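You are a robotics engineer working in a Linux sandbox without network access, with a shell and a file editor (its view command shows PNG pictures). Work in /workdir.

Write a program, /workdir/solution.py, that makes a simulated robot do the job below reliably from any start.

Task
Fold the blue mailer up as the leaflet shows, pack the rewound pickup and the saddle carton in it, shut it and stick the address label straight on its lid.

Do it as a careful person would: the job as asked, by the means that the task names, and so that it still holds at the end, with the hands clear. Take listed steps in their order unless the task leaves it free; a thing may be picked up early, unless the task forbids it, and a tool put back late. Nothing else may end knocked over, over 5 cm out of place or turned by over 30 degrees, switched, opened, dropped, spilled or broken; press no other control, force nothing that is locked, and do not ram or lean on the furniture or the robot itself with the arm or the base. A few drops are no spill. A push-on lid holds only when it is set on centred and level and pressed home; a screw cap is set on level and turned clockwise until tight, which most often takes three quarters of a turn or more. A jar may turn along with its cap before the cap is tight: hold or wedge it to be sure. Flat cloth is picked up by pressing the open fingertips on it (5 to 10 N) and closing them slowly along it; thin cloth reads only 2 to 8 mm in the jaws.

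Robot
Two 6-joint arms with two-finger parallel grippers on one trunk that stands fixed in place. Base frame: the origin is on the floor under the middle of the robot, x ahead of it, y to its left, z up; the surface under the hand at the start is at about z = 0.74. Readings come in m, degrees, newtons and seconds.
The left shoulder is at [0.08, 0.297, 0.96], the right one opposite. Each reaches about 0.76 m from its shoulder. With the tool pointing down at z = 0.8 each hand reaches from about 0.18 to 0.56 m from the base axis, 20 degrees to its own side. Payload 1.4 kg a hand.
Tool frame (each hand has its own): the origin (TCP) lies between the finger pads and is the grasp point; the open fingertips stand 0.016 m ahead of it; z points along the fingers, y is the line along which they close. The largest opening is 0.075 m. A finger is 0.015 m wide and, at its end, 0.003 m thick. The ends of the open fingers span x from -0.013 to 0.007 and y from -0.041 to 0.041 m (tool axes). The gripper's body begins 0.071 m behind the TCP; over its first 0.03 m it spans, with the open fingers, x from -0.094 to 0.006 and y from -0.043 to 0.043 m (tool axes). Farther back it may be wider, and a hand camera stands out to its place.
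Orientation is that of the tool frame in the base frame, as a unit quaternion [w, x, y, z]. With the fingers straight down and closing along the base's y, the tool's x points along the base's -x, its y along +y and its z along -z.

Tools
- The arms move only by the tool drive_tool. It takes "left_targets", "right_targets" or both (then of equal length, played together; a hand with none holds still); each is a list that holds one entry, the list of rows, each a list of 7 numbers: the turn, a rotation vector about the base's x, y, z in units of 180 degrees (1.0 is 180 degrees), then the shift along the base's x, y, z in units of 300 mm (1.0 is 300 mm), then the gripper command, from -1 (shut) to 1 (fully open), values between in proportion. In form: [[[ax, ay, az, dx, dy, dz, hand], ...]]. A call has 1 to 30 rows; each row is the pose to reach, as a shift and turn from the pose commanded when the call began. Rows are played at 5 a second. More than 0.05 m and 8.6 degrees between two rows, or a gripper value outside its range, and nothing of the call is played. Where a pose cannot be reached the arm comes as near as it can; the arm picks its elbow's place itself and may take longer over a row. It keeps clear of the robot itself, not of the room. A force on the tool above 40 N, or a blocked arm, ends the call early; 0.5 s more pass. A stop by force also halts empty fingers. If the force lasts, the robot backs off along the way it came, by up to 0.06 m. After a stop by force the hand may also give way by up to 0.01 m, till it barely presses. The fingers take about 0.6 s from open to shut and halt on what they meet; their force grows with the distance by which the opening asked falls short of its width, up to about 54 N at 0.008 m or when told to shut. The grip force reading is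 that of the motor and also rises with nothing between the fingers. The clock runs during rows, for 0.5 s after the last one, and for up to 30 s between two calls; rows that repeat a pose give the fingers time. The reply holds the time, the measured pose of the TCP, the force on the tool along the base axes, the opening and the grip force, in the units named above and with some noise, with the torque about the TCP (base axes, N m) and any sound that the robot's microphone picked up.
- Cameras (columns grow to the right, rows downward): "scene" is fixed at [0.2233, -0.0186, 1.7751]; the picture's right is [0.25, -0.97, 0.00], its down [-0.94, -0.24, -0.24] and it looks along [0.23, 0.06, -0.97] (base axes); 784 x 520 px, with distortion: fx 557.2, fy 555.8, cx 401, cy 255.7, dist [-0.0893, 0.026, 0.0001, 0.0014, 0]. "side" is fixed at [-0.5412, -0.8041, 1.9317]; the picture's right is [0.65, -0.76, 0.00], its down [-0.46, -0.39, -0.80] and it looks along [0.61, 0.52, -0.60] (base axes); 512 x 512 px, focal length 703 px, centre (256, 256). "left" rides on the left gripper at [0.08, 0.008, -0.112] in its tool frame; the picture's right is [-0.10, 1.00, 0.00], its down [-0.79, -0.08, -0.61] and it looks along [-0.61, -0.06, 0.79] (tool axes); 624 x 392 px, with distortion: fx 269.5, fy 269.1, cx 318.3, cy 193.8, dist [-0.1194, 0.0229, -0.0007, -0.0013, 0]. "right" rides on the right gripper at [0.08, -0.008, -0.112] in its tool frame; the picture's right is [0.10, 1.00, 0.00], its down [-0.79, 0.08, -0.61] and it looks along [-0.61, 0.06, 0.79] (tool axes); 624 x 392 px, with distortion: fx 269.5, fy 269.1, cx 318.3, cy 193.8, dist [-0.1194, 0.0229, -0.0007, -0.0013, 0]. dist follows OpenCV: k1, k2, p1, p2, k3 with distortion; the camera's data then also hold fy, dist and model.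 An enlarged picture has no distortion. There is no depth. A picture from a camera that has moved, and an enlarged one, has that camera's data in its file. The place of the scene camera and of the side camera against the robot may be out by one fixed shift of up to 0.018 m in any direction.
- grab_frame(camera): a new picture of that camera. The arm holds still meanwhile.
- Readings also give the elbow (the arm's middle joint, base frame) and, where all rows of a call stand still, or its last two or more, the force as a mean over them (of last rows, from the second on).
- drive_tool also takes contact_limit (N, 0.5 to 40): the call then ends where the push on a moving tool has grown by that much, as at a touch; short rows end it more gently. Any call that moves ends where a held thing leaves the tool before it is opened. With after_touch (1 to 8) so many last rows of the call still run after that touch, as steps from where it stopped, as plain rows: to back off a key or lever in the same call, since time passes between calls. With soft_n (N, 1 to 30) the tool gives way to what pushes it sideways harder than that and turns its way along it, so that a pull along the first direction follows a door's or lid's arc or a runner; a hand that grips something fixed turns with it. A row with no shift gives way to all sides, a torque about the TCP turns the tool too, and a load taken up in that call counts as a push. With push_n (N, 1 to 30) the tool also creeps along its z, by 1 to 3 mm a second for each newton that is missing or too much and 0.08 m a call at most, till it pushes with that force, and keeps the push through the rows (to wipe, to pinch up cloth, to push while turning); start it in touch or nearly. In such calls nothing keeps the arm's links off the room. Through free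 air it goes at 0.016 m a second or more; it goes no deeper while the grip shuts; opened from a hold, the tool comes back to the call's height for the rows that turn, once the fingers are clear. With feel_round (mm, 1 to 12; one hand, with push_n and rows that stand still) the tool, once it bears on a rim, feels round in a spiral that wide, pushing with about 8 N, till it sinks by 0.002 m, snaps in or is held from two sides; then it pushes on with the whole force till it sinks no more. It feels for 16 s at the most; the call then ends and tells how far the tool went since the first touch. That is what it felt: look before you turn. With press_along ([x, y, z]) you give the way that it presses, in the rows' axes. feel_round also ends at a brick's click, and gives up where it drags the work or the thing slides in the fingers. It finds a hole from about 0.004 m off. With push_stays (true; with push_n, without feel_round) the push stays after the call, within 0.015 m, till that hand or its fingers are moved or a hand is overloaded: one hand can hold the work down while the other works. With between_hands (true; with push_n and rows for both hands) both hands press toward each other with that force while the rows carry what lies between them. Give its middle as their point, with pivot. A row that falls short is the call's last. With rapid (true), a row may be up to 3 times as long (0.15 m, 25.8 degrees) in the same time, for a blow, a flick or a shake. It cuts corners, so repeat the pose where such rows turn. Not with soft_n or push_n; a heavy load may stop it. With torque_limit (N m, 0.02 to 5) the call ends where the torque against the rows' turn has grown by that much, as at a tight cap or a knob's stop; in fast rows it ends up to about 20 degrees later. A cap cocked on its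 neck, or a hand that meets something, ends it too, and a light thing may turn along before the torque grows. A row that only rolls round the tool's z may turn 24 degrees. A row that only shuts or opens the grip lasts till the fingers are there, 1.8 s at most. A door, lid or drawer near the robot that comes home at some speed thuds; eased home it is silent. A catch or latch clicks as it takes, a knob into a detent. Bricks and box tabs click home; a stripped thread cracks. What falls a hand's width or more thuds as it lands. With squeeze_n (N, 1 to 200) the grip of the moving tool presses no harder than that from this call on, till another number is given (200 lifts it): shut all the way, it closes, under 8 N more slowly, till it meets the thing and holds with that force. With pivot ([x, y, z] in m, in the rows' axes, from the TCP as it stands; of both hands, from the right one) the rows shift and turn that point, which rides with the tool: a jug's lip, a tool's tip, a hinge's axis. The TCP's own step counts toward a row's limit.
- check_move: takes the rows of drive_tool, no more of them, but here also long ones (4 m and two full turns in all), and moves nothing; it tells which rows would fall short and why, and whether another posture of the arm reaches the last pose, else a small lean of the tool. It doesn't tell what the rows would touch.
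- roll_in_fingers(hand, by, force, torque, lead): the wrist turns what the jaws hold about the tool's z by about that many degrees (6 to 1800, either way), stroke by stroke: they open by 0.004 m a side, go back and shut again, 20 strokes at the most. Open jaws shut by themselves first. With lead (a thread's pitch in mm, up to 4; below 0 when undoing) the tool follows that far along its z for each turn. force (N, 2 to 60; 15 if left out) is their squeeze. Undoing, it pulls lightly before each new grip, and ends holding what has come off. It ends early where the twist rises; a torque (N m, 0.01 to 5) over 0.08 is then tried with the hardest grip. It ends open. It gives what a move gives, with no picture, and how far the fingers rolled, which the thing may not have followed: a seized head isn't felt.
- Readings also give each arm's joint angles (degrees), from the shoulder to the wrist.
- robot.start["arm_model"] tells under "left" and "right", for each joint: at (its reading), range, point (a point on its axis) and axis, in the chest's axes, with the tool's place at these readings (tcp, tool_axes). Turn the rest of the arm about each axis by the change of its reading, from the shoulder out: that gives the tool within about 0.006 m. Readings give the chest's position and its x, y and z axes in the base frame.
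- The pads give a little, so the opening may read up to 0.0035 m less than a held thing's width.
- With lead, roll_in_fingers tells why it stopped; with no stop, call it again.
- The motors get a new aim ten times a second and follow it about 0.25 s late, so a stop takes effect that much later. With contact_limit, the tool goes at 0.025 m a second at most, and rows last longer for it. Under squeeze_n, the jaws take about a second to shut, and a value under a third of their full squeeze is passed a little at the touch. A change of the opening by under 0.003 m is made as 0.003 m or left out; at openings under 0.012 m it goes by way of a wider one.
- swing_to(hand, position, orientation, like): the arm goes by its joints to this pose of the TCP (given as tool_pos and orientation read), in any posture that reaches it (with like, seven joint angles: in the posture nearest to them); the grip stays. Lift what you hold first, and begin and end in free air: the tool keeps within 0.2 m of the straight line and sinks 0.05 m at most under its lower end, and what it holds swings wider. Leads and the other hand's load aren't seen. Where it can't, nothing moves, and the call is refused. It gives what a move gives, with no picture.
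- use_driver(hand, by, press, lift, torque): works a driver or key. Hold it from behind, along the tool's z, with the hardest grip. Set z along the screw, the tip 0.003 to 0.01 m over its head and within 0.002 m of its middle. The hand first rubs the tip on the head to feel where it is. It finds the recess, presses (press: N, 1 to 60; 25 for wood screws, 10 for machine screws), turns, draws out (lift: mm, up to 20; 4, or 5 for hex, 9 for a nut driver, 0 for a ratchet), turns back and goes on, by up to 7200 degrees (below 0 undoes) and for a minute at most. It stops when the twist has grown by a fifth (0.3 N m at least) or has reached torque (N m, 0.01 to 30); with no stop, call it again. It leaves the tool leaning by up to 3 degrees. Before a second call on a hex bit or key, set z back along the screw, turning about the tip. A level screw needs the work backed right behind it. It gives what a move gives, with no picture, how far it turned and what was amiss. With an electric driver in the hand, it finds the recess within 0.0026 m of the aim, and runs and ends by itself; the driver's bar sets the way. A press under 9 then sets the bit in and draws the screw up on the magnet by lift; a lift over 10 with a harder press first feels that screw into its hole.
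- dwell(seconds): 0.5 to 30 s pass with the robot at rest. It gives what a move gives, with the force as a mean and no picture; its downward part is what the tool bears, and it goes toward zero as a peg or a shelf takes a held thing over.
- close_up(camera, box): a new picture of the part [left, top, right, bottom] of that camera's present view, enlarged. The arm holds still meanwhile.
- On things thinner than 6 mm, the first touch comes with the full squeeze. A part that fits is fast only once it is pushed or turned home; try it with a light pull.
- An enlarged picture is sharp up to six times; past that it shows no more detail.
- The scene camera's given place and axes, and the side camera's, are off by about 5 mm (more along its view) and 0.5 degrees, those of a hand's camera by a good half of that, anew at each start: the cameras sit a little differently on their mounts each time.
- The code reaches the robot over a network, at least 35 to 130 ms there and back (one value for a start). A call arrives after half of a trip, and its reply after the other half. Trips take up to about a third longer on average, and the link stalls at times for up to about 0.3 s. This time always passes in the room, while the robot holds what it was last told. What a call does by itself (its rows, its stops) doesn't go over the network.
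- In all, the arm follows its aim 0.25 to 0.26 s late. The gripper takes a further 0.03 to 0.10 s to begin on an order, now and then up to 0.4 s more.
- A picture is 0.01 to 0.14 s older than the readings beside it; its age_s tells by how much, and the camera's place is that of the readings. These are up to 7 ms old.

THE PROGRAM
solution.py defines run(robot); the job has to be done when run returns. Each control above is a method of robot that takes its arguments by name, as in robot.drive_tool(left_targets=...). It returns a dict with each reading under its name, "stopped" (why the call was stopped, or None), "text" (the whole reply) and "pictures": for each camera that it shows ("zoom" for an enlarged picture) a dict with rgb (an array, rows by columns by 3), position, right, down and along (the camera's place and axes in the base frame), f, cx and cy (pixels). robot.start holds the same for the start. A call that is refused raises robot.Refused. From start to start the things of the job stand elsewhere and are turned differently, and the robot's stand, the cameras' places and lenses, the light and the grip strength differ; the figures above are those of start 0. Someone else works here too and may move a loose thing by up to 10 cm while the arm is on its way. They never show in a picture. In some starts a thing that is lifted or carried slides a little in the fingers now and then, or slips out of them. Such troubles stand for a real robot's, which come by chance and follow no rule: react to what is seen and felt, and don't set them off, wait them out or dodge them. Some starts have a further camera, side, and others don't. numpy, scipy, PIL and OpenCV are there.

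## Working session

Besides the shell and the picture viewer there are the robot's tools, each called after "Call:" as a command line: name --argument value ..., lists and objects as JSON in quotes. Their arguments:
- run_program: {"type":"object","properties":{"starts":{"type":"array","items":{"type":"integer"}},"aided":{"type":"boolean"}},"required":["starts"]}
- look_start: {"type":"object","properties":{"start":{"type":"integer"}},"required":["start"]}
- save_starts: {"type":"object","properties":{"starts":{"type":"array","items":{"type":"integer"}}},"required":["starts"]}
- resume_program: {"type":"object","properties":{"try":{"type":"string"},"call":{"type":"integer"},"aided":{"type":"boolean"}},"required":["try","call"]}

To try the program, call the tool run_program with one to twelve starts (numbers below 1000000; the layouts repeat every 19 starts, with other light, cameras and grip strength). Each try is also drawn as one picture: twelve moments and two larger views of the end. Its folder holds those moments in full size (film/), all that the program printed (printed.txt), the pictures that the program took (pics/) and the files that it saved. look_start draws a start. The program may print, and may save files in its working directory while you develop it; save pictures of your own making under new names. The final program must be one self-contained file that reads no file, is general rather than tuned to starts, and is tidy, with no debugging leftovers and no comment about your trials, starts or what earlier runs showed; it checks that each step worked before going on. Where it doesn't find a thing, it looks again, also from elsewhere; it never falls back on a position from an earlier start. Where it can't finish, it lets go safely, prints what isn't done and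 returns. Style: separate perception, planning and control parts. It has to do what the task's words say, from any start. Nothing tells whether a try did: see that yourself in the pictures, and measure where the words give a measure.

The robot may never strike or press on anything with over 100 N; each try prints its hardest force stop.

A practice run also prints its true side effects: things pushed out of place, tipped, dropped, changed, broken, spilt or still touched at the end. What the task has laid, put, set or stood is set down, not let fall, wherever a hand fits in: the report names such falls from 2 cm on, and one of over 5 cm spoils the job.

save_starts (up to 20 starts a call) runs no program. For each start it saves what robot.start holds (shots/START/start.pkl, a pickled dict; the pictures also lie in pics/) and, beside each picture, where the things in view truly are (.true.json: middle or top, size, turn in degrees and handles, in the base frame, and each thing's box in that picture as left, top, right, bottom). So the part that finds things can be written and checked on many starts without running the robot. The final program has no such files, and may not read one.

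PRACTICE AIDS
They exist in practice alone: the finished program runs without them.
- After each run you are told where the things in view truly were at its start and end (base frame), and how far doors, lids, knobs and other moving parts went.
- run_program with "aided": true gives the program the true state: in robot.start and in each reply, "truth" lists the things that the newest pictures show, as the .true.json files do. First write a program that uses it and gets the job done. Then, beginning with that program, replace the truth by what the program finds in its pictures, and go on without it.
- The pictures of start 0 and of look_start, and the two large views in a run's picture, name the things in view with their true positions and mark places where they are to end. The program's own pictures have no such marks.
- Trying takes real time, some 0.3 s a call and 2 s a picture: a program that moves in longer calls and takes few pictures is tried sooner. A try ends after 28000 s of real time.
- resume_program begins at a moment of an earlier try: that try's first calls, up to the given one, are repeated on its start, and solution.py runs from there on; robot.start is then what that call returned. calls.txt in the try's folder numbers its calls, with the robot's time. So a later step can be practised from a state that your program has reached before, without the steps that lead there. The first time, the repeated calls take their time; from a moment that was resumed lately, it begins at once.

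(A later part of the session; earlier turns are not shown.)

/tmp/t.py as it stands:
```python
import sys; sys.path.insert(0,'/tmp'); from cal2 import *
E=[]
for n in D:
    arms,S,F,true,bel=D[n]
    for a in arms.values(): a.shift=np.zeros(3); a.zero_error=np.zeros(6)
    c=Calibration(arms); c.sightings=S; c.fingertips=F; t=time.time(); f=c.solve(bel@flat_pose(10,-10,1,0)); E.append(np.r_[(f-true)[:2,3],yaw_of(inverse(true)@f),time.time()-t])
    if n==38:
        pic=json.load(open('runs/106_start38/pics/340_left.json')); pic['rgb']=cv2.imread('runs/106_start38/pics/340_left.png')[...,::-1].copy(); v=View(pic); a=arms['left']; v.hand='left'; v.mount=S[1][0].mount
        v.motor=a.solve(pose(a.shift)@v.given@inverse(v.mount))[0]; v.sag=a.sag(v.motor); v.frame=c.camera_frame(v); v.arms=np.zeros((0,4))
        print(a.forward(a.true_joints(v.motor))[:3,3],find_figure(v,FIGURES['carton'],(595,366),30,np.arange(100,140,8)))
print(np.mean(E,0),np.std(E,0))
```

```bash
cd /workdir; sed -n 330,600p src/55_strokes.py
```

```text
    now = mailer.angles["lid"]
    take = [stop(now, now / 2, *row) for row in ((-44, 48, 0, 0, 11), (-16, 48, 0, 0, 11), (4, 47, 0, 2, 10), (14, 42, 0, 3, 5), (25, 37, 0, 3.5))]
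    lower = [stop(*row) for row in ((14, 6, 27, 36, 2, 3), (28, 14, 30, 35, 3, 2), (42, 22, 32, 35, 3, 1), (56, 29, 34, 34, 3), (68, 34, 35, 34, 3), (76, 36, 35, 35, 3))
             if row[0] > now + 5]
    home = [stop(*row) for row in ((76, 22, 34, 42, 3), (78, 8, 31, 52, 3), (84, 0, 28, 60, 3), (96, 0, 26, 60, 8))]
    return take, lower + home, [stop(90, 0, 26, 60), stop(90, 0, 26, 60, gap=25)]


def spots_near(x, y, xs, ys):
    """Places to hold the card down, each with a cost for its distance from the best."""
    return [(a, b, np.hypot(a - x, b - y) / 30) for a in xs for b in ys]


def ear_spots(wall, side):
    s, w = SIDE[side], 1 if wall == "back" else -1
    return spots_near(-s * 10, w * 10, [-s * x for x in (10, 35, 50)], [w * y for y in (-15, 10)])


def far_spots(side):
    return spots_near(-SIDE[side] * 45, 0, [-SIDE[side] * x for x in (25, 45, 60)], (-18, 0, 18))


def pry_ways(ear):
    side, wall = ear.split()[:2]
    edge = (SIDE[side] * 127.5, 76 if wall == "back" else -76)
    return [Way(side, abs(slant) / 10, pry_stroke, ear, edge, slant, sign, spots=ear_spots(wall, side), pushes=True)
            for slant in (0, 20, -20) for sign in (1, -1)]


def raise_ways(mailer):
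    return [Way(hand, (100 - top) / 10, raise_stroke, "back", hand, top, (109, 88), 45, slant, SIDE[hand],
                spots=ear_spots("back", hand), lifts=f"{hand} back ear")
            for hand in HANDS for top in (100, 88) for slant in (31, 34)]


def tip_ways(mailer):
    return [Way(hand, 0, tip_stroke, SIDE[hand] * 45) for hand in HANDS]


def lay_ways(mailer):
    return [Way(hand, (first - 60) / 25 + (100 - top) / 40 + slant / 40, lay_stroke, SIDE[hand] * 32, first, top, SIDE[hand] * slant, sign)
            for hand in HANDS for first in (60, 76) for top in (100, 90) for slant in (0, 22) for sign in (1, -1)]


def front_ways(mailer):
    return [Way(hand, along / 60, front_stroke, SIDE[hand] * along,
                spots=spots_near(0, 15, [-SIDE[hand] * x for x in (0, 15, 30, 45)], (10, 30))) for hand in HANDS for along in (22, 40)]


def overfold_ways(mailer):
    return [Way(hand, ahead / 25 + mailer.angles[f"{OTHER[hand]} back ear"] / 10, regrip_stroke, "back", hand, 143, (111, 85), ahead, slant, -SIDE[hand],
                spots=spots_near(-SIDE[hand] * 120, 0, [-SIDE[hand] * x for x in (120, 135, 165)], (-30, 0)))
            for hand in HANDS for ahead in (12, 22) for slant in (55, 59)]


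def ear_ways(mailer, wall, side):
    return [Way(side, 0, ear_stroke, wall, side, spots=far_spots(side))]


def stand_ways(mailer, side):
    return [Way(side, 0, stand_stroke, side, sign, holds=front_hold_ways(mailer, OTHER[side], 12, 92), tilts=True) for sign in (1, -1)]


def roll_ways(mailer, side):
    """Unless a wall is upright, its ears are in the way. The front wall stays so by itself, the back wall only once a side is latched."""
    hand = OTHER[side]
    holds = front_hold_ways(mailer, hand, 10) if mailer.angles[f"{hand} inner"] > 70 else lid_hold_ways(mailer, hand, 88)
    return [Way(side, 0, roll_stroke, side, sign, holds=holds) for sign in (1, -1)]


def front_hold_ways(mailer, hand, press=0.7, least=76):
    return [Way(hand, 0.3 + abs(slant - 20) / 50, edge_hold_stroke, "front", {"front": max(min(mailer.angles["front"], 89), least)},
                (SIDE[hand] * 30, -93), 42, SIDE[hand] * slant, sign, press) for slant in (0, 22, 38) for sign in (1, -1)]


def lid_hold_ways(mailer, hand, back):
    s = SIDE[hand]
    return [Way(hand, abs(slant - 56) / 40, lid_hold_stroke, hand, -s * slant, sign, mailer.angles["back"], back)
            for slant, sign in ((40, -s), (52, -s), (64, -s), (74, s), (82, s))]


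def tuck_ways(mailer):
    return [Way(hand, along / 60, tuck_stroke, SIDE[hand] * along, holds=lid_hold_ways(mailer, OTHER[hand], mailer.angles["back"]), pushes=True)
            for hand in HANDS for along in (-10, 10, 35)]


def wing_ways(mailer, side):
    return [Way(side, 0, wing_stroke, side, holds=front_hold_ways(mailer, OTHER[side], 12), pushes=True)]


def shut_ways(mailer):
    return [Way(hand, abs(slant) / 15 + 4 * (1 - leaning), shut_stroke, leaning, slant, sign, pushes=True)
            for hand in HANDS for leaning in (1, 0.8) for slant in (0, 15, -15) for sign in (1, -1)]


def ear_hold_stroke(mailer, wall, side, slant, sign):
    """Scoop up the ear of a flat wall just to have a hold on the mailer."""
    take = raise_stroke(mailer, wall, side, 0, (105, 80), 45, slant, sign)[0]
    held = take[-1]
    leave = [held] + [Stop(held.pose @ pose(-away * Z), held.mailer, 18, touch=held.touch, ignore=held.ignore) for away in (0, 20, 45)]
    leave[-1].mailer = mailer.sprung_back({f"{side} {wall} ear": 45})
    return take, [], leave


def holding_ways(mailer):
    """Ways to take hold of the mailer in order to slide it."""
    ways = []
    for hand, (wall, angle) in itertools.product(HANDS, ((wall, mailer.angles[wall]) for wall in EARS)):
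        s = SIDE[hand]
        if angle < 12:
            ways += [Way(hand, 3 + abs(slant) / 30, ear_hold_stroke, wall, hand, slant, s, spots=ear_spots(wall, hand), lifts=f"{hand} {wall} ear")
                     for slant in (0, 20, -15)]
        elif wall == "front" and angle > 40:
            ways += front_hold_ways(mailer, hand)
    return ways


def carry(stop, goal):
    """Stops that slide the mailer to another place, against its drag, while the hand holds it as at this stop."""
    start = stop.mailer.frame
    count = int(np.ceil(np.linalg.norm((goal - start)[:2, 3]) / 50 + np.linalg.norm(turn_between(start, goal)) / 14 - 0.01))
    stops = [stop.at(blend(start, goal, (i + 1) / count)) for i in range(count)]
    for before, after in zip([stop] + stops, stops):
        after.force += DRAG * unit((after.pose - before.pose)[:3, 3])
    return stops


def thing_stop(mailer, name, frame, pitch, roll, apart, up, opening, speed=55):
    """The fingers across a thing's width, or some way above that."""
    grip = pose((0, 0, 6), turn(Y, pitch) @ turn(Z, roll) @ DOWN)
    stop = Stop(pose(up * Z) @ frame @ grip, mailer, min(SIZES[name][1] + opening, 72), speed=speed,
                touch=("table", "base", "front", "back", "lid", "tuck"), ignore=(name,))
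    stop.apart = apart
    return stop


def pick_stroke(mailer, name, start, pitch, roll):
    stop = functools.partial(thing_stop, mailer, name, start, pitch, roll, True)
    return [stop(55, 30), stop(25, 30), stop(0, 30, 40), stop(0, -7, 30)], [stop(22, -7)], []


def transfer_stroke(mailer, name, start, pitch, roll, goal):
    """Grip a thing; lift it and lower it at a goal, from over the box's walls if that is where it goes; and leave it."""
    in_box = np.linalg.norm(goal[:3, 3] - mailer.point(0, 0)) < 60
    take, lift, _ = pick_stroke(mailer, name, start, pitch, roll)
    stop, high = functools.partial(thing_stop, mailer, name, goal, pitch, roll, not in_box), 72 if in_box else 22
    return take, lift + [stop(high, -7), stop(high / 2, -7), stop(8, -7), stop(-1, -7, 20)], [stop(0, 4, 20), stop(35, 4), stop(75, 4)]


def pick_ways(name, start):
    return [Way(hand, abs(pitch) / 30, pick_stroke, name, start, pitch, roll) for hand in HANDS for roll in (0, 180) for pitch in (0, 14, -14, 26, -26, 38, -38)]


def transfer_ways(picks, goals):
    """Ways to take a thing to one of some (pose, cost) goals after one of some ways to pick it up."""
    return [Way(pick.hand, pick.cost + cost, transfer_stroke, *pick.details, goal @ pose(axes=turn(Z, flip)))
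            for pick in picks for goal, cost in goals for flip in (0, 180)]


def berths(mailer, name):
    """Where a thing is set down in the box, as (pose, cost); tilted a little for the hand to clear the lid."""
    rows = {"carton": ((19, 17), (19, 23)), "pickup": ((-15, 4), (-13, 8))}[name]
    return [(mailer.frame @ pose((0, y, CARD + SIZES[name][1] / 2 * sin(tilt)), turn(X, tilt)), i / 2) for i, (y, tilt) in enumerate(rows)]


def label_stop(mailer, label, grip, tip, opening=0.0, away=0.0, speed=40):
    """The fingers, at a slope and a slant, on the near end of a label; their tips at a point in the frame where it lies."""
    slope, slant, sign = grip
    across = turn(X, -slope) @ Z
    back = turn(across, slant) @ turn(X, -slope) @ -Y
    axes = np.c_[np.cross(back, sign * across), sign * across, -back]
    return Stop(label @ pose(tip + (away + 6 * abs(sin(slant))) * back, axes), mailer, opening, touch=("lid",), ignore=("feeder",), speed=speed)


def peel_stroke(mailer, label, grip):
    """Grip the end of the label that overhangs the feeder, and peel the label off."""
    def stop(lifted, *more, up=0.0):
        stop = label_stop(mailer, label, grip, (0, lifted - 40, up) - (lifted - 16) * turn(X, -grip[0]) @ Y, *more)
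        stop.apart = True
        return stop

    return [stop(25, 52, 45), stop(25, 52, 20), stop(25, 52), stop(25, 0, 0, 25)], [stop(45), stop(65), stop(80)], [stop(80, up=45)]


def hanging_label(slope, up):
    """The pose, in the mailer's frame, of the label at a slope with its far end some way above where that is to be stuck."""
    return pose(np.add(LABEL_ON_LID, (0, 40, up)), turn(X, -slope)) @ pose(-40 * Y)


def stick_stroke(mailer, grip, amiss=np.eye(4)):
    """Set the far end of the held label on the lid, lower the rest about it, and draw the fingers out.

    Amiss is how the label is off its expected place in the fingers."""
    def stop(slope, *more, up=0.0):
        chord, label = LABEL_FREE * (1 - 0.1 * np.radians(hanging - slope) ** 2), hanging_label(slope, up)
        flat = mailer.frame @ label @ inverse(label @ amiss) @ pose(LABEL_ON_LID)
        return label_stop(mailer, flat, grip, (0, 40, up) - chord * turn(X, -slope) @ Y, *more)

    hanging = grip[0] + LABEL_DROOP
    there = [stop(slope) for slope in np.linspace(hanging, 12, 5)]
    return [stop(hanging, up=LABEL_HOVER), stop(hanging, up=6)], there, [stop(12, 8, away) for away in (0, 14, 28, 50)]


def look_stroke(mailer, target, side):
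    """The hand's camera looks at a point of the mailer, at best from a given side."""
    axes, askew = mailer.frame[:3, :3] @ ATTITUDES, np.degrees(np.arccos(-ATTITUDES @ SIGHT @ unit(side)))
    return [Stop(pose(mailer.point(*target) - axes @ (CAMERA + 245 * SIGHT), axes), mailer, cost=askew ** 2 / 100)], [], []


def press_stroke(mailer, spots, pitch, roll):
    """Press on the lid at some spots (x, y, the fingers' opening), one after the other."""
    def stop(x, y, opening, up, force=0.0):
        axes = turn(X, pitch) @ turn(Z, roll) @ DOWN
        return Stop(mailer.frame @ pose((x, y, LID_TOP + up + 6 * abs(sin(pitch))), axes), shut, opening, -force * Z, ("lid", "tuck"), speed=60)

    shut = mailer.folded({"lid": 91, "tuck": 89})
    presses = [stop(*spot, *press) for spot in spots for press in ((9,), (0, 4), (0, 10), (0, 10), (9,))]
    return [stop(*spots[0], 60)], presses, [stop(*spots[-1], 60)]


def peel_ways(label):
    return [Way("right", abs(slope - 42) / 10 + abs(slant) / 20, peel_stroke, label, (slope, slant, sign))
            for slope in (36, 45, 54) for slant in (0, 20, -20) for sign in (1, -1)]


def stick_ways(mailer, peels):
    return [Way("right", peel.cost, stick_stroke, peel.details[1], spots=spots_near(20, 18, (5, 20), (10, 25))) for peel in peels]


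def press_ways(mailer, spots):
    return [Way(hand, abs(pitch) / 20 + (hand == "right"), press_stroke, spots, pitch, roll) for hand in HANDS for pitch in (0, 15, 28) for roll in (90, -90)]


def lying_flat(mailer):
    return [name for name in PANELS if abs(mailer.panel_frames()[name][2, 2]) > 0.995]


def pin_stop(mailer, spots, aside=0.0):
    """The stop of a hand that holds the card down, at best leaning aside (along X) by some degrees; spots are (x, y, cost)."""
    steep = LEANS < 50
    leaning = 2.7 * ((ATTITUDES[steep, :2, 2] + (sin(aside), 0)) ** 2).sum(1) * (3 if aside else 1)
    cost = np.concatenate([leaning + extra for _, _, extra in spots])
    poses = np.concatenate([tip_poses(mailer, mailer.point(x, y, LID_TOP if mailer.angles["lid"] > 80 else CARD), Z)[steep] for x, y, _ in spots])
    return Stop(poses, mailer, 0, -PIN_FORCE * Z, ("table", *lying_flat(mailer)), cost=cost, speed=30)


def plan_pin(arm, room, stop, states, others):
    """Choose a pinning pose that is clear of the other arm and of the mailer in all its states."""
    order = np.argsort(stop.cost)
    best = np.inf
    for first in range(0, len(order), 400):
        chosen = order[first:first + 400]
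        if stop.cost[chosen[0]] > best:
            break
        cost = rate(arm, room, stop, chosen, others)
        for state in states:
            chosen, cost = chosen[np.isfinite(cost)], cost[np.isfinite(cost)]
            cost = np.maximum(cost, rate(arm, room, Stop(stop.poses, state, stop.opening, touch=stop.touch), chosen, None))
        cost += stop.cost[chosen]
        if cost.min(initial=np.inf) < best:
            best, stop.pose = cost.min(), stop.poses[chosen[cost.argmin()]]
    return best
```

```bash
cd /workdir; cat src/57_places.py; sed -n 1,120p src/50_planning.py; python3 /tmp/t.py
```

```text
# ======================================================================================
# Planning: which way to do a step, and where the mailer has to lie for it
# ======================================================================================

FAR_ENOUGH = 330.0


class Way:
    """One way to do a step: the hand, what speaks against it, and how its strokes follow from the mailer.

    The strokes are three lists of stops: to take up the card, to bend it, and to leave it. Meanwhile the other hand presses
    the card down at one of the spots, or takes one of the holds. A way that lifts an ear needs it a little off the table;
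    for one that tilts the mailer, the other hand does so while the card is taken up."""

    def __init__(self, hand, cost, maker, *details, spots=(), holds=(), lifts=None, tilts=False, pushes=False):
        self.hand, self.cost, self.maker, self.details = hand, cost, maker, details
        self.spots, self.holds, self.lifts, self.tilts, self.pushes = spots, holds, lifts, tilts, pushes

    def strokes(self, mailer):
        return self.maker(mailer, *self.details)


def best_way(arms, room, mailer, ways, others=None, helped=False):
    """The cheapest way that works, alone or with the other hand's help: (cost, way, its strokes with their poses chosen)."""
    rated = []
    for way in sorted(ways, key=lambda way: way.cost):
        if way.cost < min([np.inf] + [entry[0] for entry in rated]) + 3 * helped:
            strokes = way.strokes(mailer)
            rated.append((way.cost + plan_stroke(arms[way.hand], room, sum(strokes, []), others), way, strokes))
    best = (np.inf, None, None)
    for cost, way, strokes in sorted(rated, key=lambda entry: entry[0])[:6]:
        if cost < best[0] - 1.5 * helped:
            cost += best_help(arms, room, way, sum(strokes, []))[0] if helped else 0
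            best = (cost, way, strokes) if cost < best[0] else best
    return best


def best_first_way(arms, room, mailer, steps):
    """The best way to do the first of some steps that are done in one place, after the cost of the hardest of them."""
    cost, way, strokes = best_way(arms, room, mailer, steps[0](mailer), helped=True)
    if way and steps[1:]:
        cost = max(cost, best_first_way(arms, room, sum(strokes, [])[-1].mailer, steps[1:])[0])
    return cost, way


def swept(arm, stops):
    """The arm's spheres at some stops, also where it aims at those with a firm push."""
    postures = [(arm.solve(stop.pose)[0], stop) for stop in stops]
    postures += [(arm.aim(q, stop.force), stop) for q, stop in postures if np.linalg.norm(stop.force) > FIRM]
    return arm.balls(np.array([q for q, _ in postures]), np.array([stop.opening for _, stop in postures]))


def grips(stops):
    """Whether these stops end with the fingers shut on the card."""
    return stops[-1].opening == 0 < stops[0].opening


def in_place(stops):
    """Those of a way's stops that the other hand helps with: of a way that slides the mailer, just taking hold."""
    if np.allclose(stops[0].mailer.frame, stops[-1].mailer.frame):
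        return stops
    return stops[:1 + [stop.opening for stop in stops].index(0)]


def best_help(arms, room, way, stops):
    """What the other hand does best during a way's stops, a pinning stop or a way to hold, and what that adds to their cost."""
    stops = in_place(stops)
    arm, other, mailer = arms[way.hand], arms[OTHER[way.hand]], stops[0].mailer
    free, path, states = plan_stroke(arm, room, stops), swept(arm, stops), [stop.mailer for stop in stops[2::2]]
    best = (np.inf if way.spots or way.holds else 0, None)

    def weigh(help_, cost, held):
        return (cost + plan_stroke(arm, room, stops, swept(other, [held])) - free if cost < best[0] and free < np.inf else np.inf), help_

    for aside in (0, 15, 28, 40) if way.spots else ():
        pin = pin_stop(mailer, way.spots, SIDE[other.name] * aside)
        if best[0] > aside / 20:
            best = min(best, weigh(pin, plan_pin(other, room, pin, states, None if aside else path) + aside ** 2 / 1200, pin), key=lambda entry: entry[0])
    for hold in way.holds:
        if best[0] > hold.cost:
            take, there, back = hold.strokes(mailer)
            best = min(best, weigh(hold, hold.cost + plan_stroke(other, room, take + there + back), (take + there)[-1]), key=lambda entry: entry[0])
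    return best


HAND_OUTLINE = np.array([(x, y, -104) for x in (-81, -7) for y in (-30, 30)] + [(87, 0, -138), (-44, 0, -140), (-44, 0, -181)])
CARD_MARKS = [(name, point) for name, point, _, _ in outline_marks(14)]


def card_points(mailer):
    """Points along the edges of all panels, in the mailer's own frame."""
    frames = mailer.moved(np.eye(4)).panel_frames()
    return np.array([apply(frames[name], point) for name, point in CARD_MARKS])


def clear_places(room, mailer):
    """Poses on the table to which the mailer can slide without touching anything, its own first."""
    places = np.array([flat_pose(x, y, yaw, TABLE) for x in range(260, 441, 20) for y in range(-180, 181, 20)
                       for yaw in range(-130, -49, 10)])
    needed = np.array([(x, y, 0, 1) for x in (-135, 135) for y in (-100, 100)]).T
    corners = places @ needed
    places = places[(corners[:, 0].min(1) > room.near_edge - 25) & (corners[:, 1].max(1) < room.left_edge - 10)]
    points = card_points(mailer)
    blocks = [*room.blocks.values(), PLATFORM]

    def gap(frames):
        moved = (points @ np.swapaxes(frames[:, :3, :3], 1, 2) + frames[:, None, :3, 3]).reshape(-1, 3).astype(np.float32)
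        return np.array([block.distances(moved).reshape(len(frames), -1).min(1) for block in blocks]).T

    now = gap(mailer.frame[None])
    for share in (1, 0.75, 0.5, 0.25):
        if len(places):
            least = 14 if share == 1 else np.minimum(now, 10) - 1
            places = places[(gap(np.array([blend(mailer.frame, place, share) for place in places])) > least).all(1)]
    return np.concatenate([mailer.frame[None], places])


def joint_costs(arm, stops, places):
    """For each place of the mailer, a first guess at a stroke's cost from the joints' limits and the platform."""
    costs, shifts = np.zeros(len(places)), places @ inverse(stops[0].mailer.frame)
    stops = [stop for stop in stops if not stop.apart]
    for stop in stops[:1] + stops[:0:-3]:
        left = np.flatnonzero(np.isfinite(costs))
        poses = shifts[left, None] @ stop.poses[np.argsort(stop.cost)[:60]]
        outline = (poses[..., None, :3, 3] + HAND_OUTLINE @ np.swapaxes(poses[..., :3, :3], -1, -2)).reshape(-1, 3)
        clear = PLATFORM.distances(outline).reshape(*poses.shape[:2], len(HAND_OUTLINE)).min(-1) > 26
        slack = np.where(clear, arm.solve(poses)[1], 0).max(1)
        costs[left] = np.maximum(costs[left], np.where(slack < 5, np.inf, np.maximum(20 - slack, 0) ** 2 / 100))
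    return costs


def find_place(arms, room, mailer, needs):
    """Where to slide the mailer so that each need is met by one of its (way, stops): (cost, pose, ways)."""
    places = clear_places(room, mailer)
    apart = np.linalg.norm(places[:, None, :2, 3] - places[:, :2, 3], axis=-1) + 150 * np.linalg.norm(places[:, None, :2, 0] - places[:, :2, 0], axis=-1)
    travel = apart[0] / 200 + 0.5 * (apart[0] > 0)
    guesses = [np.array([way.cost + joint_costs(arms[way.hand], stops, places) for way, stops in need]) for need in needs]
    best, found = (np.inf, None, None), 0
    for _ in range(150):
        totals = travel + sum(guess.min(0) for guess in guesses)
        k = totals.argmin()
        if totals[k] >= best[0] or found > 5:
            break
        cost, ways = travel[k], []
        for need, guess in zip(needs, guesses):
            i = guess[:, k].argmin()
            way, stops = need[i]
            ways.append(way)
            stops = [stop.at(places[k]) for stop in stops]
            cost += way.cost + plan_stroke(arms[way.hand], room, stops)
            cost += best_help(arms, room, way, stops)[0] / 2 if cost < best[0] else 0
            if not np.isfinite(cost):
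                guess[i] += 0.1 + 0.5 * (apart[k] < 45)
                guess[:, apart[k] < 45] += 0.05
                guess[i, k] = np.inf
                break
        else:
            best, found, travel[k] = min(best, (cost, places[k], ways), key=lambda x: x[0]), found + 1, np.inf
    return best


def carried(way, goal):
    """A way of gripping the card, with the mailer slid to another place before it is let go."""
    def strokes(mailer):
        take, there, back = way.strokes(mailer)
        return take, there + carry((take + there)[-1], goal), [stop.at(goal) for stop in back]
    return Way(way.hand, way.cost, strokes, spots=way.spots, lifts=way.lifts)


def place_for(arms, room, mailer, steps, together=1):
    """Where the mailer lies best for the first few of some steps, and for as many of the next as may be."""
    needs, state = [], mailer
    for step in steps:
        needs.append([(way, sum(way.strokes(state), [])) for way in step(state)])
        state = needs[-1][0][1][-1].mailer
    found = [find_place(arms, room, mailer, needs[:count]) for count in range(1, len(needs) + 1)]
    return min(enumerate(found), key=lambda entry: entry[1][0] - 4.5 * entry[0] + 100 * (entry[0] + 1 < together))[1][1]


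def distance_from_work(mailer, frame):
    """How far a thing lies from where the blank is now, and from where it and the hands will be."""
    at = frame[:3, 3]
    return min(2.2 * mailer.distances(at[None])[0] + 100, *(np.linalg.norm((at - middle)[:2]) for middle in (mailer.point(0, 0), (350, 0, 0))))


def parking_places(arm, room, mailer, name):
    """Free places on the table for a thing within an arm's reach, as (pose, cost), the farthest from the work first."""
    length, width, _ = SIZES[name]
    outline = list(itertools.product(np.linspace(-length / 2, length / 2, 5), np.linspace(-width / 2 - 12, width / 2 + 12, 4), [8]))
    places, others = [], [mailer] + [block for other, block in room.blocks.items() if other != name]
    for x, y, yaw in itertools.product(range(220, 601, 20), room.left_edge - np.arange(40, 170, 15), (0, 45, 90, 135)):
        frame = flat_pose(x, y, yaw, TABLE)
        points = apply(frame, outline)
        on_table = points[:, 1].max() < room.left_edge - 8 and points[:, 0].min() > room.near_edge + 15
        in_reach = arm.solve(natural_pose(arm, frame[:3, 3], 12))[1] > 9
        if on_table and in_reach and all(thing.distances(points).min() > 18 for thing in others):
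            places.append((frame, max(FAR_ENOUGH - distance_from_work(mailer, frame), 0) / 12 + abs(x - 480) / 150))
    return sorted(places, key=lambda place: place[1])
# ======================================================================================
# Planning: clearances, the hand's attitude along a stroke, routes through free air
# ======================================================================================

CLEAR = np.minimum(2 + 0.08 * BALL_BACK, 11)
CLEAR_IN_TOUCH = np.where(BALL_BACK < 10, -99, np.minimum(0.07 * BALL_BACK - 2, 6))
CLEAR_OF_ROBOT = 14.0
AMPLE = 25.0
FIRM = 6.0


class Stop:
    """A station of a stroke: the poses that may serve, and what the hand does and meets there."""

    def __init__(self, poses, mailer, opening=0.0, force=(0, 0, 0), touch=(), ignore=(), cost=0.0, speed=50.0, toward=None):
        self.poses = np.reshape(poses, (-1, 4, 4))
        self.cost = cost + np.zeros(len(self.poses))
        self.mailer, self.touch, self.ignore = mailer, touch, ignore
        self.opening, self.force, self.speed = opening, np.array(force, float), speed
        self.pose, self.apart, self.toward, self.peak = self.poses[0], False, toward, None

    def at(self, frame):
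        """The same stop with the mailer lying elsewhere; one that is apart from the mailer stays where it is."""
        shift, moved = np.eye(4) if self.apart else frame @ inverse(self.mailer.frame), copy.copy(self)
        moved.poses, moved.pose, moved.force = shift @ self.poses, shift @ self.pose, shift[:3, :3] @ self.force
        moved.mailer = self.mailer.moved(frame)
        return moved


class Room:
    """What the arms have to keep clear of, besides the mailer and each other, and the least slack that a stroke may have."""

    def __init__(self, blocks=(), near_edge=0.0, left_edge=np.inf):
        self.blocks, self.near_edge, self.left_edge, self.least = dict(blocks), near_edge, left_edge, -6.0

    def lenient(self):
        """For carrying out what has been planned, although the mailer is then seen to lie a little differently."""
        room = copy.copy(self)
        room.least = 2 * self.least
        return room

    def slack(self, balls, mailer, touch=(), ignore=(), others=None):
        """For each posture, how much more room its spheres have than they need (AMPLE at most)."""
        points = balls.reshape(-1, 3)
        radii, clear, in_touch = (np.tile(a, len(balls)) for a in (BALL_RADII, CLEAR, CLEAR_IN_TOUCH))
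        lowest = points[:, 2] - radii - clear
        slack = np.minimum(points[:, 2] - radii - mailer.frame[2, 3] - (in_touch if "table" in touch else clear), AMPLE)

        def limit(top, distances, needed):
            low = np.flatnonzero(lowest < top + AMPLE)
            slack[low] = np.minimum(slack[low], distances(points[low], radii[low]) - radii[low] - needed[low])

        limit(PLATFORM.top, lambda at, _: PLATFORM.distances(at), np.maximum(clear, CLEAR_OF_ROBOT))
        for name, block in self.blocks.items():
            if name not in ignore:
                limit(block.top, lambda at, _: block.distances(at), in_touch if name in touch else clear)
        for touched, needed in ((True, in_touch), (False, clear)):
            names = [name for name in PANELS if (name in touch) == touched and name not in ignore]
            limit(mailer.top(), lambda at, r: mailer.distances(at, names, r + AMPLE + 11), needed)
        slack = slack.reshape(len(balls), -1).min(1)
        if others is not None:
            free = np.flatnonzero(slack > self.least)
            slack[free] = np.minimum(slack[free], gaps(balls[free], others) - CLEAR_OF_ROBOT)
        return slack


def gaps(balls, others):
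    """The least distance between each posture's spheres and those of the other arm's postures."""
    coarse = (BALL_BACK > 30) | (np.arange(len(BALL_BACK)) % 6 == 0)
    mine, radii = balls[:, coarse] - others[0, 0], BALL_RADII[coarse]
    least = np.full(len(balls), np.inf)
    for other in others[:, coarse] - others[0, 0]:
        low, high = (other - radii[:, None]).min(0), (other + radii[:, None]).max(0)
        near = (np.maximum(low - mine, mine - high).max(-1) < radii + CLEAR_OF_ROBOT + AMPLE)
        points = mine[near]
        squares = (points ** 2).sum(1) + (other ** 2).sum(1)[:, None] - 2 * other @ points.T
        distances = np.full(near.shape, np.inf, np.float32)
        distances[near] = (np.sqrt(np.maximum(squares, 0)) - radii[:, None]).min(0, initial=np.inf)
        least = np.minimum(least, (distances - radii).min(1))
    return least


def rate(arm, room, stop, chosen, others):
    """What speaks against some of a stop's poses: nearness to joint limits and obstacles.

    For a firm push the motors aim well beyond the pose, and the robot refuses aims that would meet itself."""
    q, joint_slack = arm.solve(stop.poses[chosen])
    cost = np.where(joint_slack < 6 + room.least / 2, np.inf, np.maximum(16 - joint_slack, 0) ** 2 / 50)
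    open_ = np.flatnonzero(np.isfinite(cost))
    if len(open_):
        slack = room.slack(arm.balls(q[open_], stop.opening), stop.mailer, stop.touch, stop.ignore, others)
        force, free = stop.force if stop.peak is None else stop.peak, slack > room.least
        if np.linalg.norm(force) > FIRM and free.any():
            balls = arm.balls(arm.aim(q[open_[free]], force), stop.opening)
            apart = (PLATFORM.distances(balls.reshape(-1, 3)).reshape(len(balls), -1) - BALL_RADII).min(1)
            apart = apart if others is None else np.minimum(apart, gaps(balls, others) + 5)
            slack[free] = np.minimum(slack[free], apart - CLEAR_OF_ROBOT)
        cost[open_] += np.where(slack <= room.least, np.inf, np.maximum(10 - slack, 0) ** 2 / 60 + np.maximum(-slack, 0) * 2)
    return cost


def plan_stroke(arm, room, stops, others=None):
    """Choose a pose at each stop so that the hand keeps clear and turns little; gives the cost, in which the worst stop counts more."""
    trail, total, before = [], None, None
    for stop in stops:
        axes = stop.poses[:, :3, :3].reshape(-1, 9).astype(np.float32)
        if before is None:
            best, came = np.zeros(len(axes)), np.zeros(len(axes), int)
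        else:
            squares = np.maximum(3 - axes @ before.T, 0) * 3283
            through = np.where((squares < 33 ** 2) | (squares.size == 1), squares / 500 + np.sqrt(squares) / 40, np.inf) + total
            best, came = through.min(1), through.argmin(1)
        chosen = np.flatnonzero(np.isfinite(best + stop.cost))
        tightness = rate(arm, room, stop, chosen, others)
        cost = best[chosen] + stop.cost[chosen] + tightness
        keep = np.argsort(cost)[:min(np.isfinite(cost).sum(), 700)]
        if not len(keep):
            return np.inf
        chosen, total = chosen[keep], cost[keep].astype(np.float32)
        trail.append((chosen, came[chosen], tightness[keep]))
[597.1 370.6 806.1] [[ -0.4  -0.9   0.  562.6]
 [  0.9  -0.4   0.  395.4]
 [  0.    0.    1.  740. ]
 [  0.    0.    0.    1. ]]
[-2.7  0.   0.   0.9] [1.8 2.3 0.3 0.2]
```

```bash
cd /workdir; cat /tmp/cal2.py; cat src/30_arm.py; ls -t /tmp/*.py | head
```

```text
import sys,json; sys.path.insert(0,'/workdir/dev'); from off import *
np.set_printoptions(precision=1,suppress=True,linewidth=220)
D=Un(open('/tmp/cal.pkl','rb')).load()
soft=lambda r: np.sign(r)*np.sqrt(2*(np.sqrt(1+r*r)-1))
def fit(n,h,model,sp):
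    arms,S,F,true,bel=D[n]; a=arms[h]; S=[s for s in S if s[0].hand==h]
    spread=np.r_[[3]*6,[2.5]*3,[0.3]*3,sp]
    def errors(x):
        parts=[edge_errors(v,e,true,model(a,v,np.radians(x[:6]),x[12:])@v.mount@small_motion(x[6:12]))*3/np.sqrt(len(e[0])) for v,e in S]
        parts+=[v.project(p,v.mount@small_motion(x[6:12]))-px for v,p,px in F[h]]
        return np.r_[x/spread,soft(np.concatenate(parts))]
    r=least_squares(errors,np.zeros(len(spread)),x_scale=spread,max_nfev=30); return r.x,(r.fun**2).sum()
def per_view(n,h):
    arms,S,F,true,bel=D[n]; c=0
    for v,e in S:
        if v.hand==h:
            r=least_squares(lambda x:soft(edge_errors(v,e,true,v.frame@small_motion(x))*3/np.sqrt(len(e[0]))),np.zeros(6)); c+=(r.fun**2).sum()
    return c
M={'A':(lambda a,v,z,x:a.forward(v.motor+z+v.sag),[]),
 'base':(lambda a,v,z,x:pose(x)@a.forward(v.motor+z+v.sag),[15]*3),
 'tool':(lambda a,v,z,x:a.forward(v.motor+z+v.sag)@pose(x),[15]*3),
 'toolrot':(lambda a,v,z,x:a.forward(v.motor+z+v.sag)@small_motion(np.r_[0,0,0,x]),[3]*3),
 'sag':(lambda a,v,z,x:a.forward(v.motor+z+v.sag*(1+np.array([0,x[0],0,x[1],x[2],0]))),[1]*3),
 'gear':(lambda a,v,z,x:a.forward(v.motor+z+v.sag+(v.motor-[0,0.5,1.7,1,1.57,0])*x/100),[2]*6),
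 'basetilt':(lambda a,v,z,x:pose(a.root)@small_motion(np.r_[0,0,0,x,0])@pose(-a.root)@a.forward(v.motor+z+v.sag),[2]*2),
}
if __name__=='__main__':
  tot={k:0 for k in M}
  for n in (21,33,38,45,27,51,50,39,37,23):
    for h in HANDS:
        o=[]
        for k,(m,sp) in M.items():
            x,c=fit(n,h,m,sp); tot[k]+=c; o.append(f'{k}:{c:.0f}')
        print(n,h[0],f'floor {per_view(n,h):.0f}',*o,flush=True)
  print(tot)
# ======================================================================================
# Model of the arms
# ======================================================================================

FINGER_TIP = 16.0
FULL_OPENING = 75.0
SHOULDER_OUT, UPPER_ARM, FOREARM, WRIST, HAND_LENGTH, HAND_OFFSET = 20.0, 264.0, 252.24, 74.0, 166.3, 44.0
FOREARM_BEND = np.radians(13.76)
REAL_JOINTS = [0, 1, 3, 4, 5, 6]
JOINT_STIFFNESS = np.array([78e3, 78e3, 78e3, 11e3, 11e3, 11e3])
DOWN = np.diag([-1.0, 1.0, -1.0])
TIP_IN_TOOL = pose((0, 0, FINGER_TIP))
PLATFORM = Block(pose((0, 0, 820)), (306, 900, 66))
MOST_ELBOW = np.radians(156)
MOST_LEAD = 125.0
POINTING_DOWN = np.radians((0, 20, 95, 65, 90, 0))


def spin(axis, angles):
    """Rotation matrices about the x, y or z axis (0, 1 or 2) for an array of angles in radians."""
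    i, j = (axis + 1) % 3, (axis + 2) % 3
    matrix = np.zeros(np.shape(angles) + (3, 3))
    matrix[..., axis, axis] = 1
    matrix[..., i, i] = matrix[..., j, j] = np.cos(angles)
    matrix[..., j, i], matrix[..., i, j] = np.sin(angles), -np.sin(angles)
    return matrix


def finger_balls():
    """Spheres (x, y, z, radius) that fill both shut fingers, in the frame between the fingertips."""
    balls = []
    for back, thick, heel in ((1.5, 3, -5.5), (6, 3.6, -9), (12, 4.2, -14), (19, 5, -20), (27, 6.5, -27),
                              (36, 11, -33), (47, 15, -42), (60, 20, -56), (74, 22, -82)):
        for x in np.linspace(heel, 7 - thick / 2, max(2, int((7 - heel) / max(thick, 7)) + 1)):
            balls += [(x, s * (0.045 * back + thick / 2), -back, thick / 2) for s in (-1, 1)]
    return balls


FINGER_BALLS = finger_balls()
NO_LOAD = np.tile((-44.0, 0, -135), (4, 1))
HAND_BALLS = np.array(FINGER_BALLS
                      + [(x, y, -104, 15) for x in np.linspace(-81, -7, 4) for y in np.linspace(-30, 30, 4)]
                      + [(-44, 0, -z, 32) for z in (135, 160, 181)] + [(-84, 0, -130, 14)]
                      + [(x, 0, -139, 8) for x in (0, 20, 40, 60)] + [(87, 0, -138, 22)] + [(*at, 13) for at in NO_LOAD])
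SPREAD = np.sign(HAND_BALLS[:, 1]) * (np.arange(len(HAND_BALLS)) < len(FINGER_BALLS)) / 2
LINKS = ((40, 5), (38, 7), (34, 3), (39, 2), (30, 2))
BALL_RADII = np.concatenate([HAND_BALLS[:, 3]] + [np.full(count, radius) for radius, count in LINKS]).astype(np.float32)
BALL_BACK = np.r_[-HAND_BALLS[:, 2], np.full(len(BALL_RADII) - len(HAND_BALLS), 200)].astype(np.float32)


class Arm:
    """Kinematics of one arm. Poses are those of the point between the fingertips."""

    def __init__(self, name, model, chest):
        self.name = name
        self.mirror = -SIDE[name]
        points = 1000 * (np.array(model["point"]) + chest)
        self.root = np.array([points[0, 0], points[0, 1], points[1, 2]])
        self.limits = np.radians(np.array(model["range"])[REAL_JOINTS])
        self.limits[2, 1] = min(self.limits[2, 1], MOST_ELBOW)
        self.zero_error, self.shift = np.zeros(6), np.zeros(3)
        self.load = NO_LOAD

    def set_errors(self, zero_error, shift):
        """With the hand pointing down its place is read about right, so that a shift of the whole arm goes with the wrist's errors."""
        askew = POINTING_DOWN + zero_error * (0, 0, 0, 1, 1, 1)
        self.zero_error, self.shift = zero_error, shift + (self.forward(POINTING_DOWN) - self.forward(askew))[:3, 3]

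    def skeleton(self, q):
        """Shoulder, elbow, wrist and hand joints, the wrist's axes and the fingertips' pose."""
        heading = spin(2, -self.mirror * q[..., 0])
        upper = q[..., 1]
        fore = upper + q[..., 2] - FOREARM_BEND
        pitch = upper + q[..., 2] + q[..., 3]
        shoulder = self.root + self.shift + SHOULDER_OUT * heading[..., 0]
        elbow = shoulder + UPPER_ARM * (heading @ spin(1, upper))[..., 2]
        wrist = elbow + FOREARM * (heading @ spin(1, fore))[..., 2]
        wrist_axes = heading @ spin(1, pitch - np.pi)
        hand = wrist - WRIST * wrist_axes[..., 2]
        axes = wrist_axes @ spin(0, self.mirror * (q[..., 4] - np.pi / 2)) @ spin(2, self.mirror * q[..., 5]) @ DOWN
        tip = pose(hand + axes @ (HAND_OFFSET, 0, HAND_LENGTH + FINGER_TIP), axes)
        return shoulder, elbow, wrist, hand, wrist_axes, tip

    def forward(self, q):
        return self.skeleton(q)[-1]

    def solve(self, tip):
        """Joint angles for poses of the fingertips, and how many degrees they stay within the limits."""
        axes = tip[..., :3, :3]
        hand = tip[..., :3, 3] - axes @ (HAND_OFFSET, 0, HAND_LENGTH + FINGER_TIP) - self.root - self.shift
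        heading = np.arctan2(hand[..., 1], hand[..., 0])
        local = spin(2, -heading) @ axes @ DOWN
        tilt = np.arctan2(local[..., 0, 2], local[..., 2, 2])
        yaw = np.arcsin(np.clip(-local[..., 1, 2], -1, 1))
        roll = np.arctan2(local[..., 1, 0], local[..., 1, 1])
        out = np.hypot(hand[..., 0], hand[..., 1]) - SHOULDER_OUT + WRIST * np.sin(tilt)
        up = hand[..., 2] + WRIST * np.cos(tilt)
        stretch = (out ** 2 + up ** 2 - UPPER_ARM ** 2 - FOREARM ** 2) / (2 * UPPER_ARM * FOREARM)
        bend = np.arccos(np.clip(stretch, -1, 1))
        upper = np.arctan2(out, up) - np.arctan2(FOREARM * np.sin(bend), UPPER_ARM + FOREARM * np.cos(bend))
        elbow = bend + FOREARM_BEND
        q = np.stack([-self.mirror * heading, upper, elbow, tilt + np.pi - upper - elbow,
                      self.mirror * yaw + np.pi / 2, self.mirror * roll], -1)
        slack = np.degrees(np.minimum(q - self.limits[:, 0], self.limits[:, 1] - q).min(-1))
        slack = np.minimum(slack, np.degrees(np.minimum(bend, np.pi / 2 - np.abs(yaw))) - 12)
        return q, np.where(stretch < 1, slack, -90)

    def sag(self, q):
        """How far each joint gives under the arm's weight beyond what its motor reads."""
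        shoulder, elbow, wrist, hand, axes, tip = self.skeleton(q)
        gripper = tip[..., :3, 3] + tip[..., :3, :3] @ (-42, 0, -116)
        loads = [((shoulder + elbow) / 2, 1.4), ((elbow + wrist) / 2, 1.0), ((wrist + hand) / 2, 0.45),
                 (hand, 0.4), (gripper, 0.7)]

        def moment(joint, axis, carried):
            return sum((np.cross(at - joint, -0.00981 * mass * Z) * axis).sum(-1) for at, mass in carried)

        give = np.zeros(q.shape)
        give[..., 1] = 0.07 * moment(shoulder, axes[..., 1], loads)
        give[..., 3] = 0.6 * moment(wrist, axes[..., 1], loads[2:])
        give[..., 4] = 0.35 * moment(hand, self.mirror * axes[..., 0], loads[4:])
        return np.radians(give)

    def true_joints(self, motor):
        return motor + self.zero_error + self.sag(motor)

    def lead(self, q, force):
        """How far the motors must aim beyond these angles for the fingertips to press with a force, if that is not too far."""
        moves = (self.forward(q[..., None, :] + 1e-4 * np.eye(6))[..., :3, 3] - self.forward(q)[..., None, :3, 3]) / 1e-4
        lead = moves @ force / JOINT_STIFFNESS
        return lead / np.maximum(np.linalg.norm(lead[..., None, :] @ moves, axis=-1) / MOST_LEAD, 1)

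    def aim(self, q, force):
        """The motors' angles that bring the joints to q while the fingertips press with a force."""
        return q - self.zero_error - self.sag(q) + (self.lead(q, force) if force.any() else 0)

    def balls(self, q, opening):
        """Centres of the spheres (BALL_RADII) that fill the fingers, the hand, its load and the arm."""
        shoulder, elbow, wrist, hand, axes, tip = self.skeleton(q)
        local = np.r_[HAND_BALLS[:-len(NO_LOAD), :3], self.load] + np.multiply.outer(opening, SPREAD)[..., None] * Y
        centres = [tip[..., None, :3, 3] + local @ np.swapaxes(tip[..., :3, :3], -1, -2)]
        ahead = axes[..., 0]
        hump = elbow + 58 * np.cross(unit(wrist - elbow), axes[..., 1])
        ends = ((shoulder, elbow), (hump, wrist), (wrist, hand), (hand + 40 * ahead, hand + 68 * ahead),
                (wrist + 30 * ahead, wrist + 60 * ahead))
        for (a, b), (_, count) in zip(ends, LINKS):
            share = np.linspace(0, 1, count)[:, None]
            centres.append(a[..., None, :] * (1 - share) + b[..., None, :] * share)
        return np.concatenate(centres, -2).astype(np.float32)
/tmp/t.py
/tmp/e3.py
/tmp/cal5.py
/tmp/cal4.py
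/tmp/cal3.py
/tmp/cal2.py
/tmp/cal1.py
/tmp/cal0.py
/tmp/e2.py
/tmp/e1.py
```

```bash
cd /workdir; cat /tmp/cal5.py; echo ------; cat /tmp/cal4.py; grep -n "spot\|340\]" runs/106_start38/log.txt | head -20
```

```text
import sys; sys.path.insert(0,'/tmp'); from cal2 import *
def solve(n,zs,ss,couple,robust=True,mean=np.zeros(6)):
    arms,S,F,true,bel=D[n]; blank=bel
    spread=np.r_[np.tile(np.r_[zs,ss,[2.5]*3,[0.3]*3],2),[8]*3,[0.5]*3,30,30,5]
    def unpack(x):
        P={}
        for h,p in zip(HANDS,x[:30].reshape(2,15)):
            z=np.radians(p[:6]+mean); a=arms[h]; sh=p[6:9].copy()
            if couple==1: sh[0]+=256*z[3]
            if couple==2:
                q=np.radians([0,20,95,65,90,0]); sh-=(a.forward(q+z*[0,0,0,1,1,1])-a.forward(q))[:3,3]
            P[h]=(z,sh,p[9:])
        return P,x[30:36],blank@flat_pose(*x[36:],0)
    def errors(x):
        P,sc,frame=unpack(x); parts=[]
        for v,e in S:
            if v.hand: z,sh,m=P[v.hand]; c=pose(sh)@arms[v.hand].forward(v.motor+z+v.sag)@v.mount@small_motion(m)
            else: c=v.given@small_motion(sc)
            parts.append(edge_errors(v,e,frame,c)*3/np.sqrt(len(e[0])))
        for h in HANDS: parts+=[v.project(p,v.mount@small_motion(P[h][2]))-px for v,p,px in F[h]]
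        return np.r_[soft(x/spread) if robust else x/spread,soft(np.concatenate(parts))]
    r=least_squares(errors,np.zeros(39),x_scale=spread,max_nfev=30); f=unpack(r.x)[2]
    return np.r_[(f-true)[:2,3],yaw_of(inverse(true)@f),(r.fun**2).sum(),r.x[35]],r.x
if __name__=='__main__':
  print('old',np.std([np.r_[(D[n][4]-D[n][3])[:2,3],yaw_of(inverse(D[n][3])@D[n][4])] for n in D],0))
  m=np.array([0,-1.2,0.7,0,0,0])
  for name,a in dict(free=([0.6,0.5,0.6,2.5,1.8,2.6],[12,4,3],0,True,m),c1=([0.6,0.5,0.6,2.5,1.8,2.6],[3,4,3],1,True,m),c2=([0.6,0.5,0.6,2.5,1.8,2.6],[3,3,3],2,True,m),c2n=([0.6,0.5,0.6,2.5,1.8,2.6],[3,3,3],2,False,m),c1m0=([0.6,1,0.8,2.5,1.8,2.6],[3,4,3],1,True)).items():
    R=[solve(n,*a) for n in D]; E=np.array([r[0] for r in R]); X_=np.array([r[1] for r in R]); J=np.r_[X_[:,:15],X_[:,15:30]]
    print(name,'mean',E.mean(0),'std',E.std(0),'max',np.abs(E).max(0),'| par',J.mean(0)[:9],J.std(0)[:9],flush=True)
------
import sys; sys.path.insert(0,'/tmp'); from cal2 import *
def comp(a,v,z,x):
    T=a.forward(v.motor+z+v.sag); T[:3,3]=a.forward(v.motor+z*[1,1,1,0,0,0]+v.sag)[:3,3]; return T
def sagged(c):
    def sag(a,q):
        shoulder,elbow,wrist,hand,axes,tip=a.skeleton(q); g=tip[:3,3]+tip[:3,:3]@(-42,0,-116)
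        loads=[((shoulder+elbow)/2,1.4),((elbow+wrist)/2,1.0),((wrist+hand)/2,0.45),(hand,0.4),(g,0.7)]
        m=lambda j,ax,cs:sum((np.cross(at-j,-0.00981*ms*Z)*ax).sum(-1) for at,ms in cs)
        return np.array([0,m(shoulder,axes[:,1],loads),m(elbow,axes[:,1],loads[1:]),m(wrist,axes[:,1],loads[2:]),m(hand,a.mirror*axes[:,0],loads[4:]),m(hand,a.mirror*-tip[:3,2],loads[4:])])
    return sag
for n in D:
    for v,e in D[n][1]:
        if v.hand: v.mom=sagged(0)(D[n][0][v.hand],v.motor)
print(np.array([v.mom for v,e in D[38][1] if v.hand]))
N=(21,33,38,45,27,51,50,39,37,23)
def total(m,sp): return sum(fit(n,h,m,sp)[1] for n in N for h in HANDS)
print('comp',total(comp,[]))
def base(c): return (lambda a,v,z,x:pose(x)@a.forward(v.motor+z+np.radians(v.mom*c)),[15]*3)
c0=np.array([0,0.07,0,0.6,0.35,0]); f0=total(*base(c0)); print(f0)
for i,d in ((1,0.05),(2,0.08),(3,0.3),(4,0.3),(5,0.5)):
    e=np.eye(6)[i]*d; a,b=total(*base(c0-e)),total(*base(c0+e)); s=(a-b)/(2*(a+b-2*f0)); c0=c0+e*np.clip(s,-2,2); f0=total(*base(c0)); print(i,round(a),round(b),np.round(c0,3).tolist(),round(f0),flush=True)
9:[42] spot pickup left True [417.2 355.5] 9 d [-0.1  3. ] true [392, 374, 748] -167 t0
198:[255] spot carton left False [619.7 333. ] 115 d [0. 0.] true [595, 366, 748] 119 t0
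203:[261] spot carton left True [578.2 367.7] 114 d [-41.5  34.7] true [595, 366, 748] 119 t0
220:[280] spot carton left False [620.2 332.5] 114 d [0. 0.] true [595, 366, 748] 119 t0
225:[288] spot carton left False [619.5 333.2] 115 d [0. 0.] true [595, 366, 748] 119 t0
230:[296] spot carton left True [587.2 364. ] 114 d [-32.3  30.8] true [595, 366, 748] 119 t0
```

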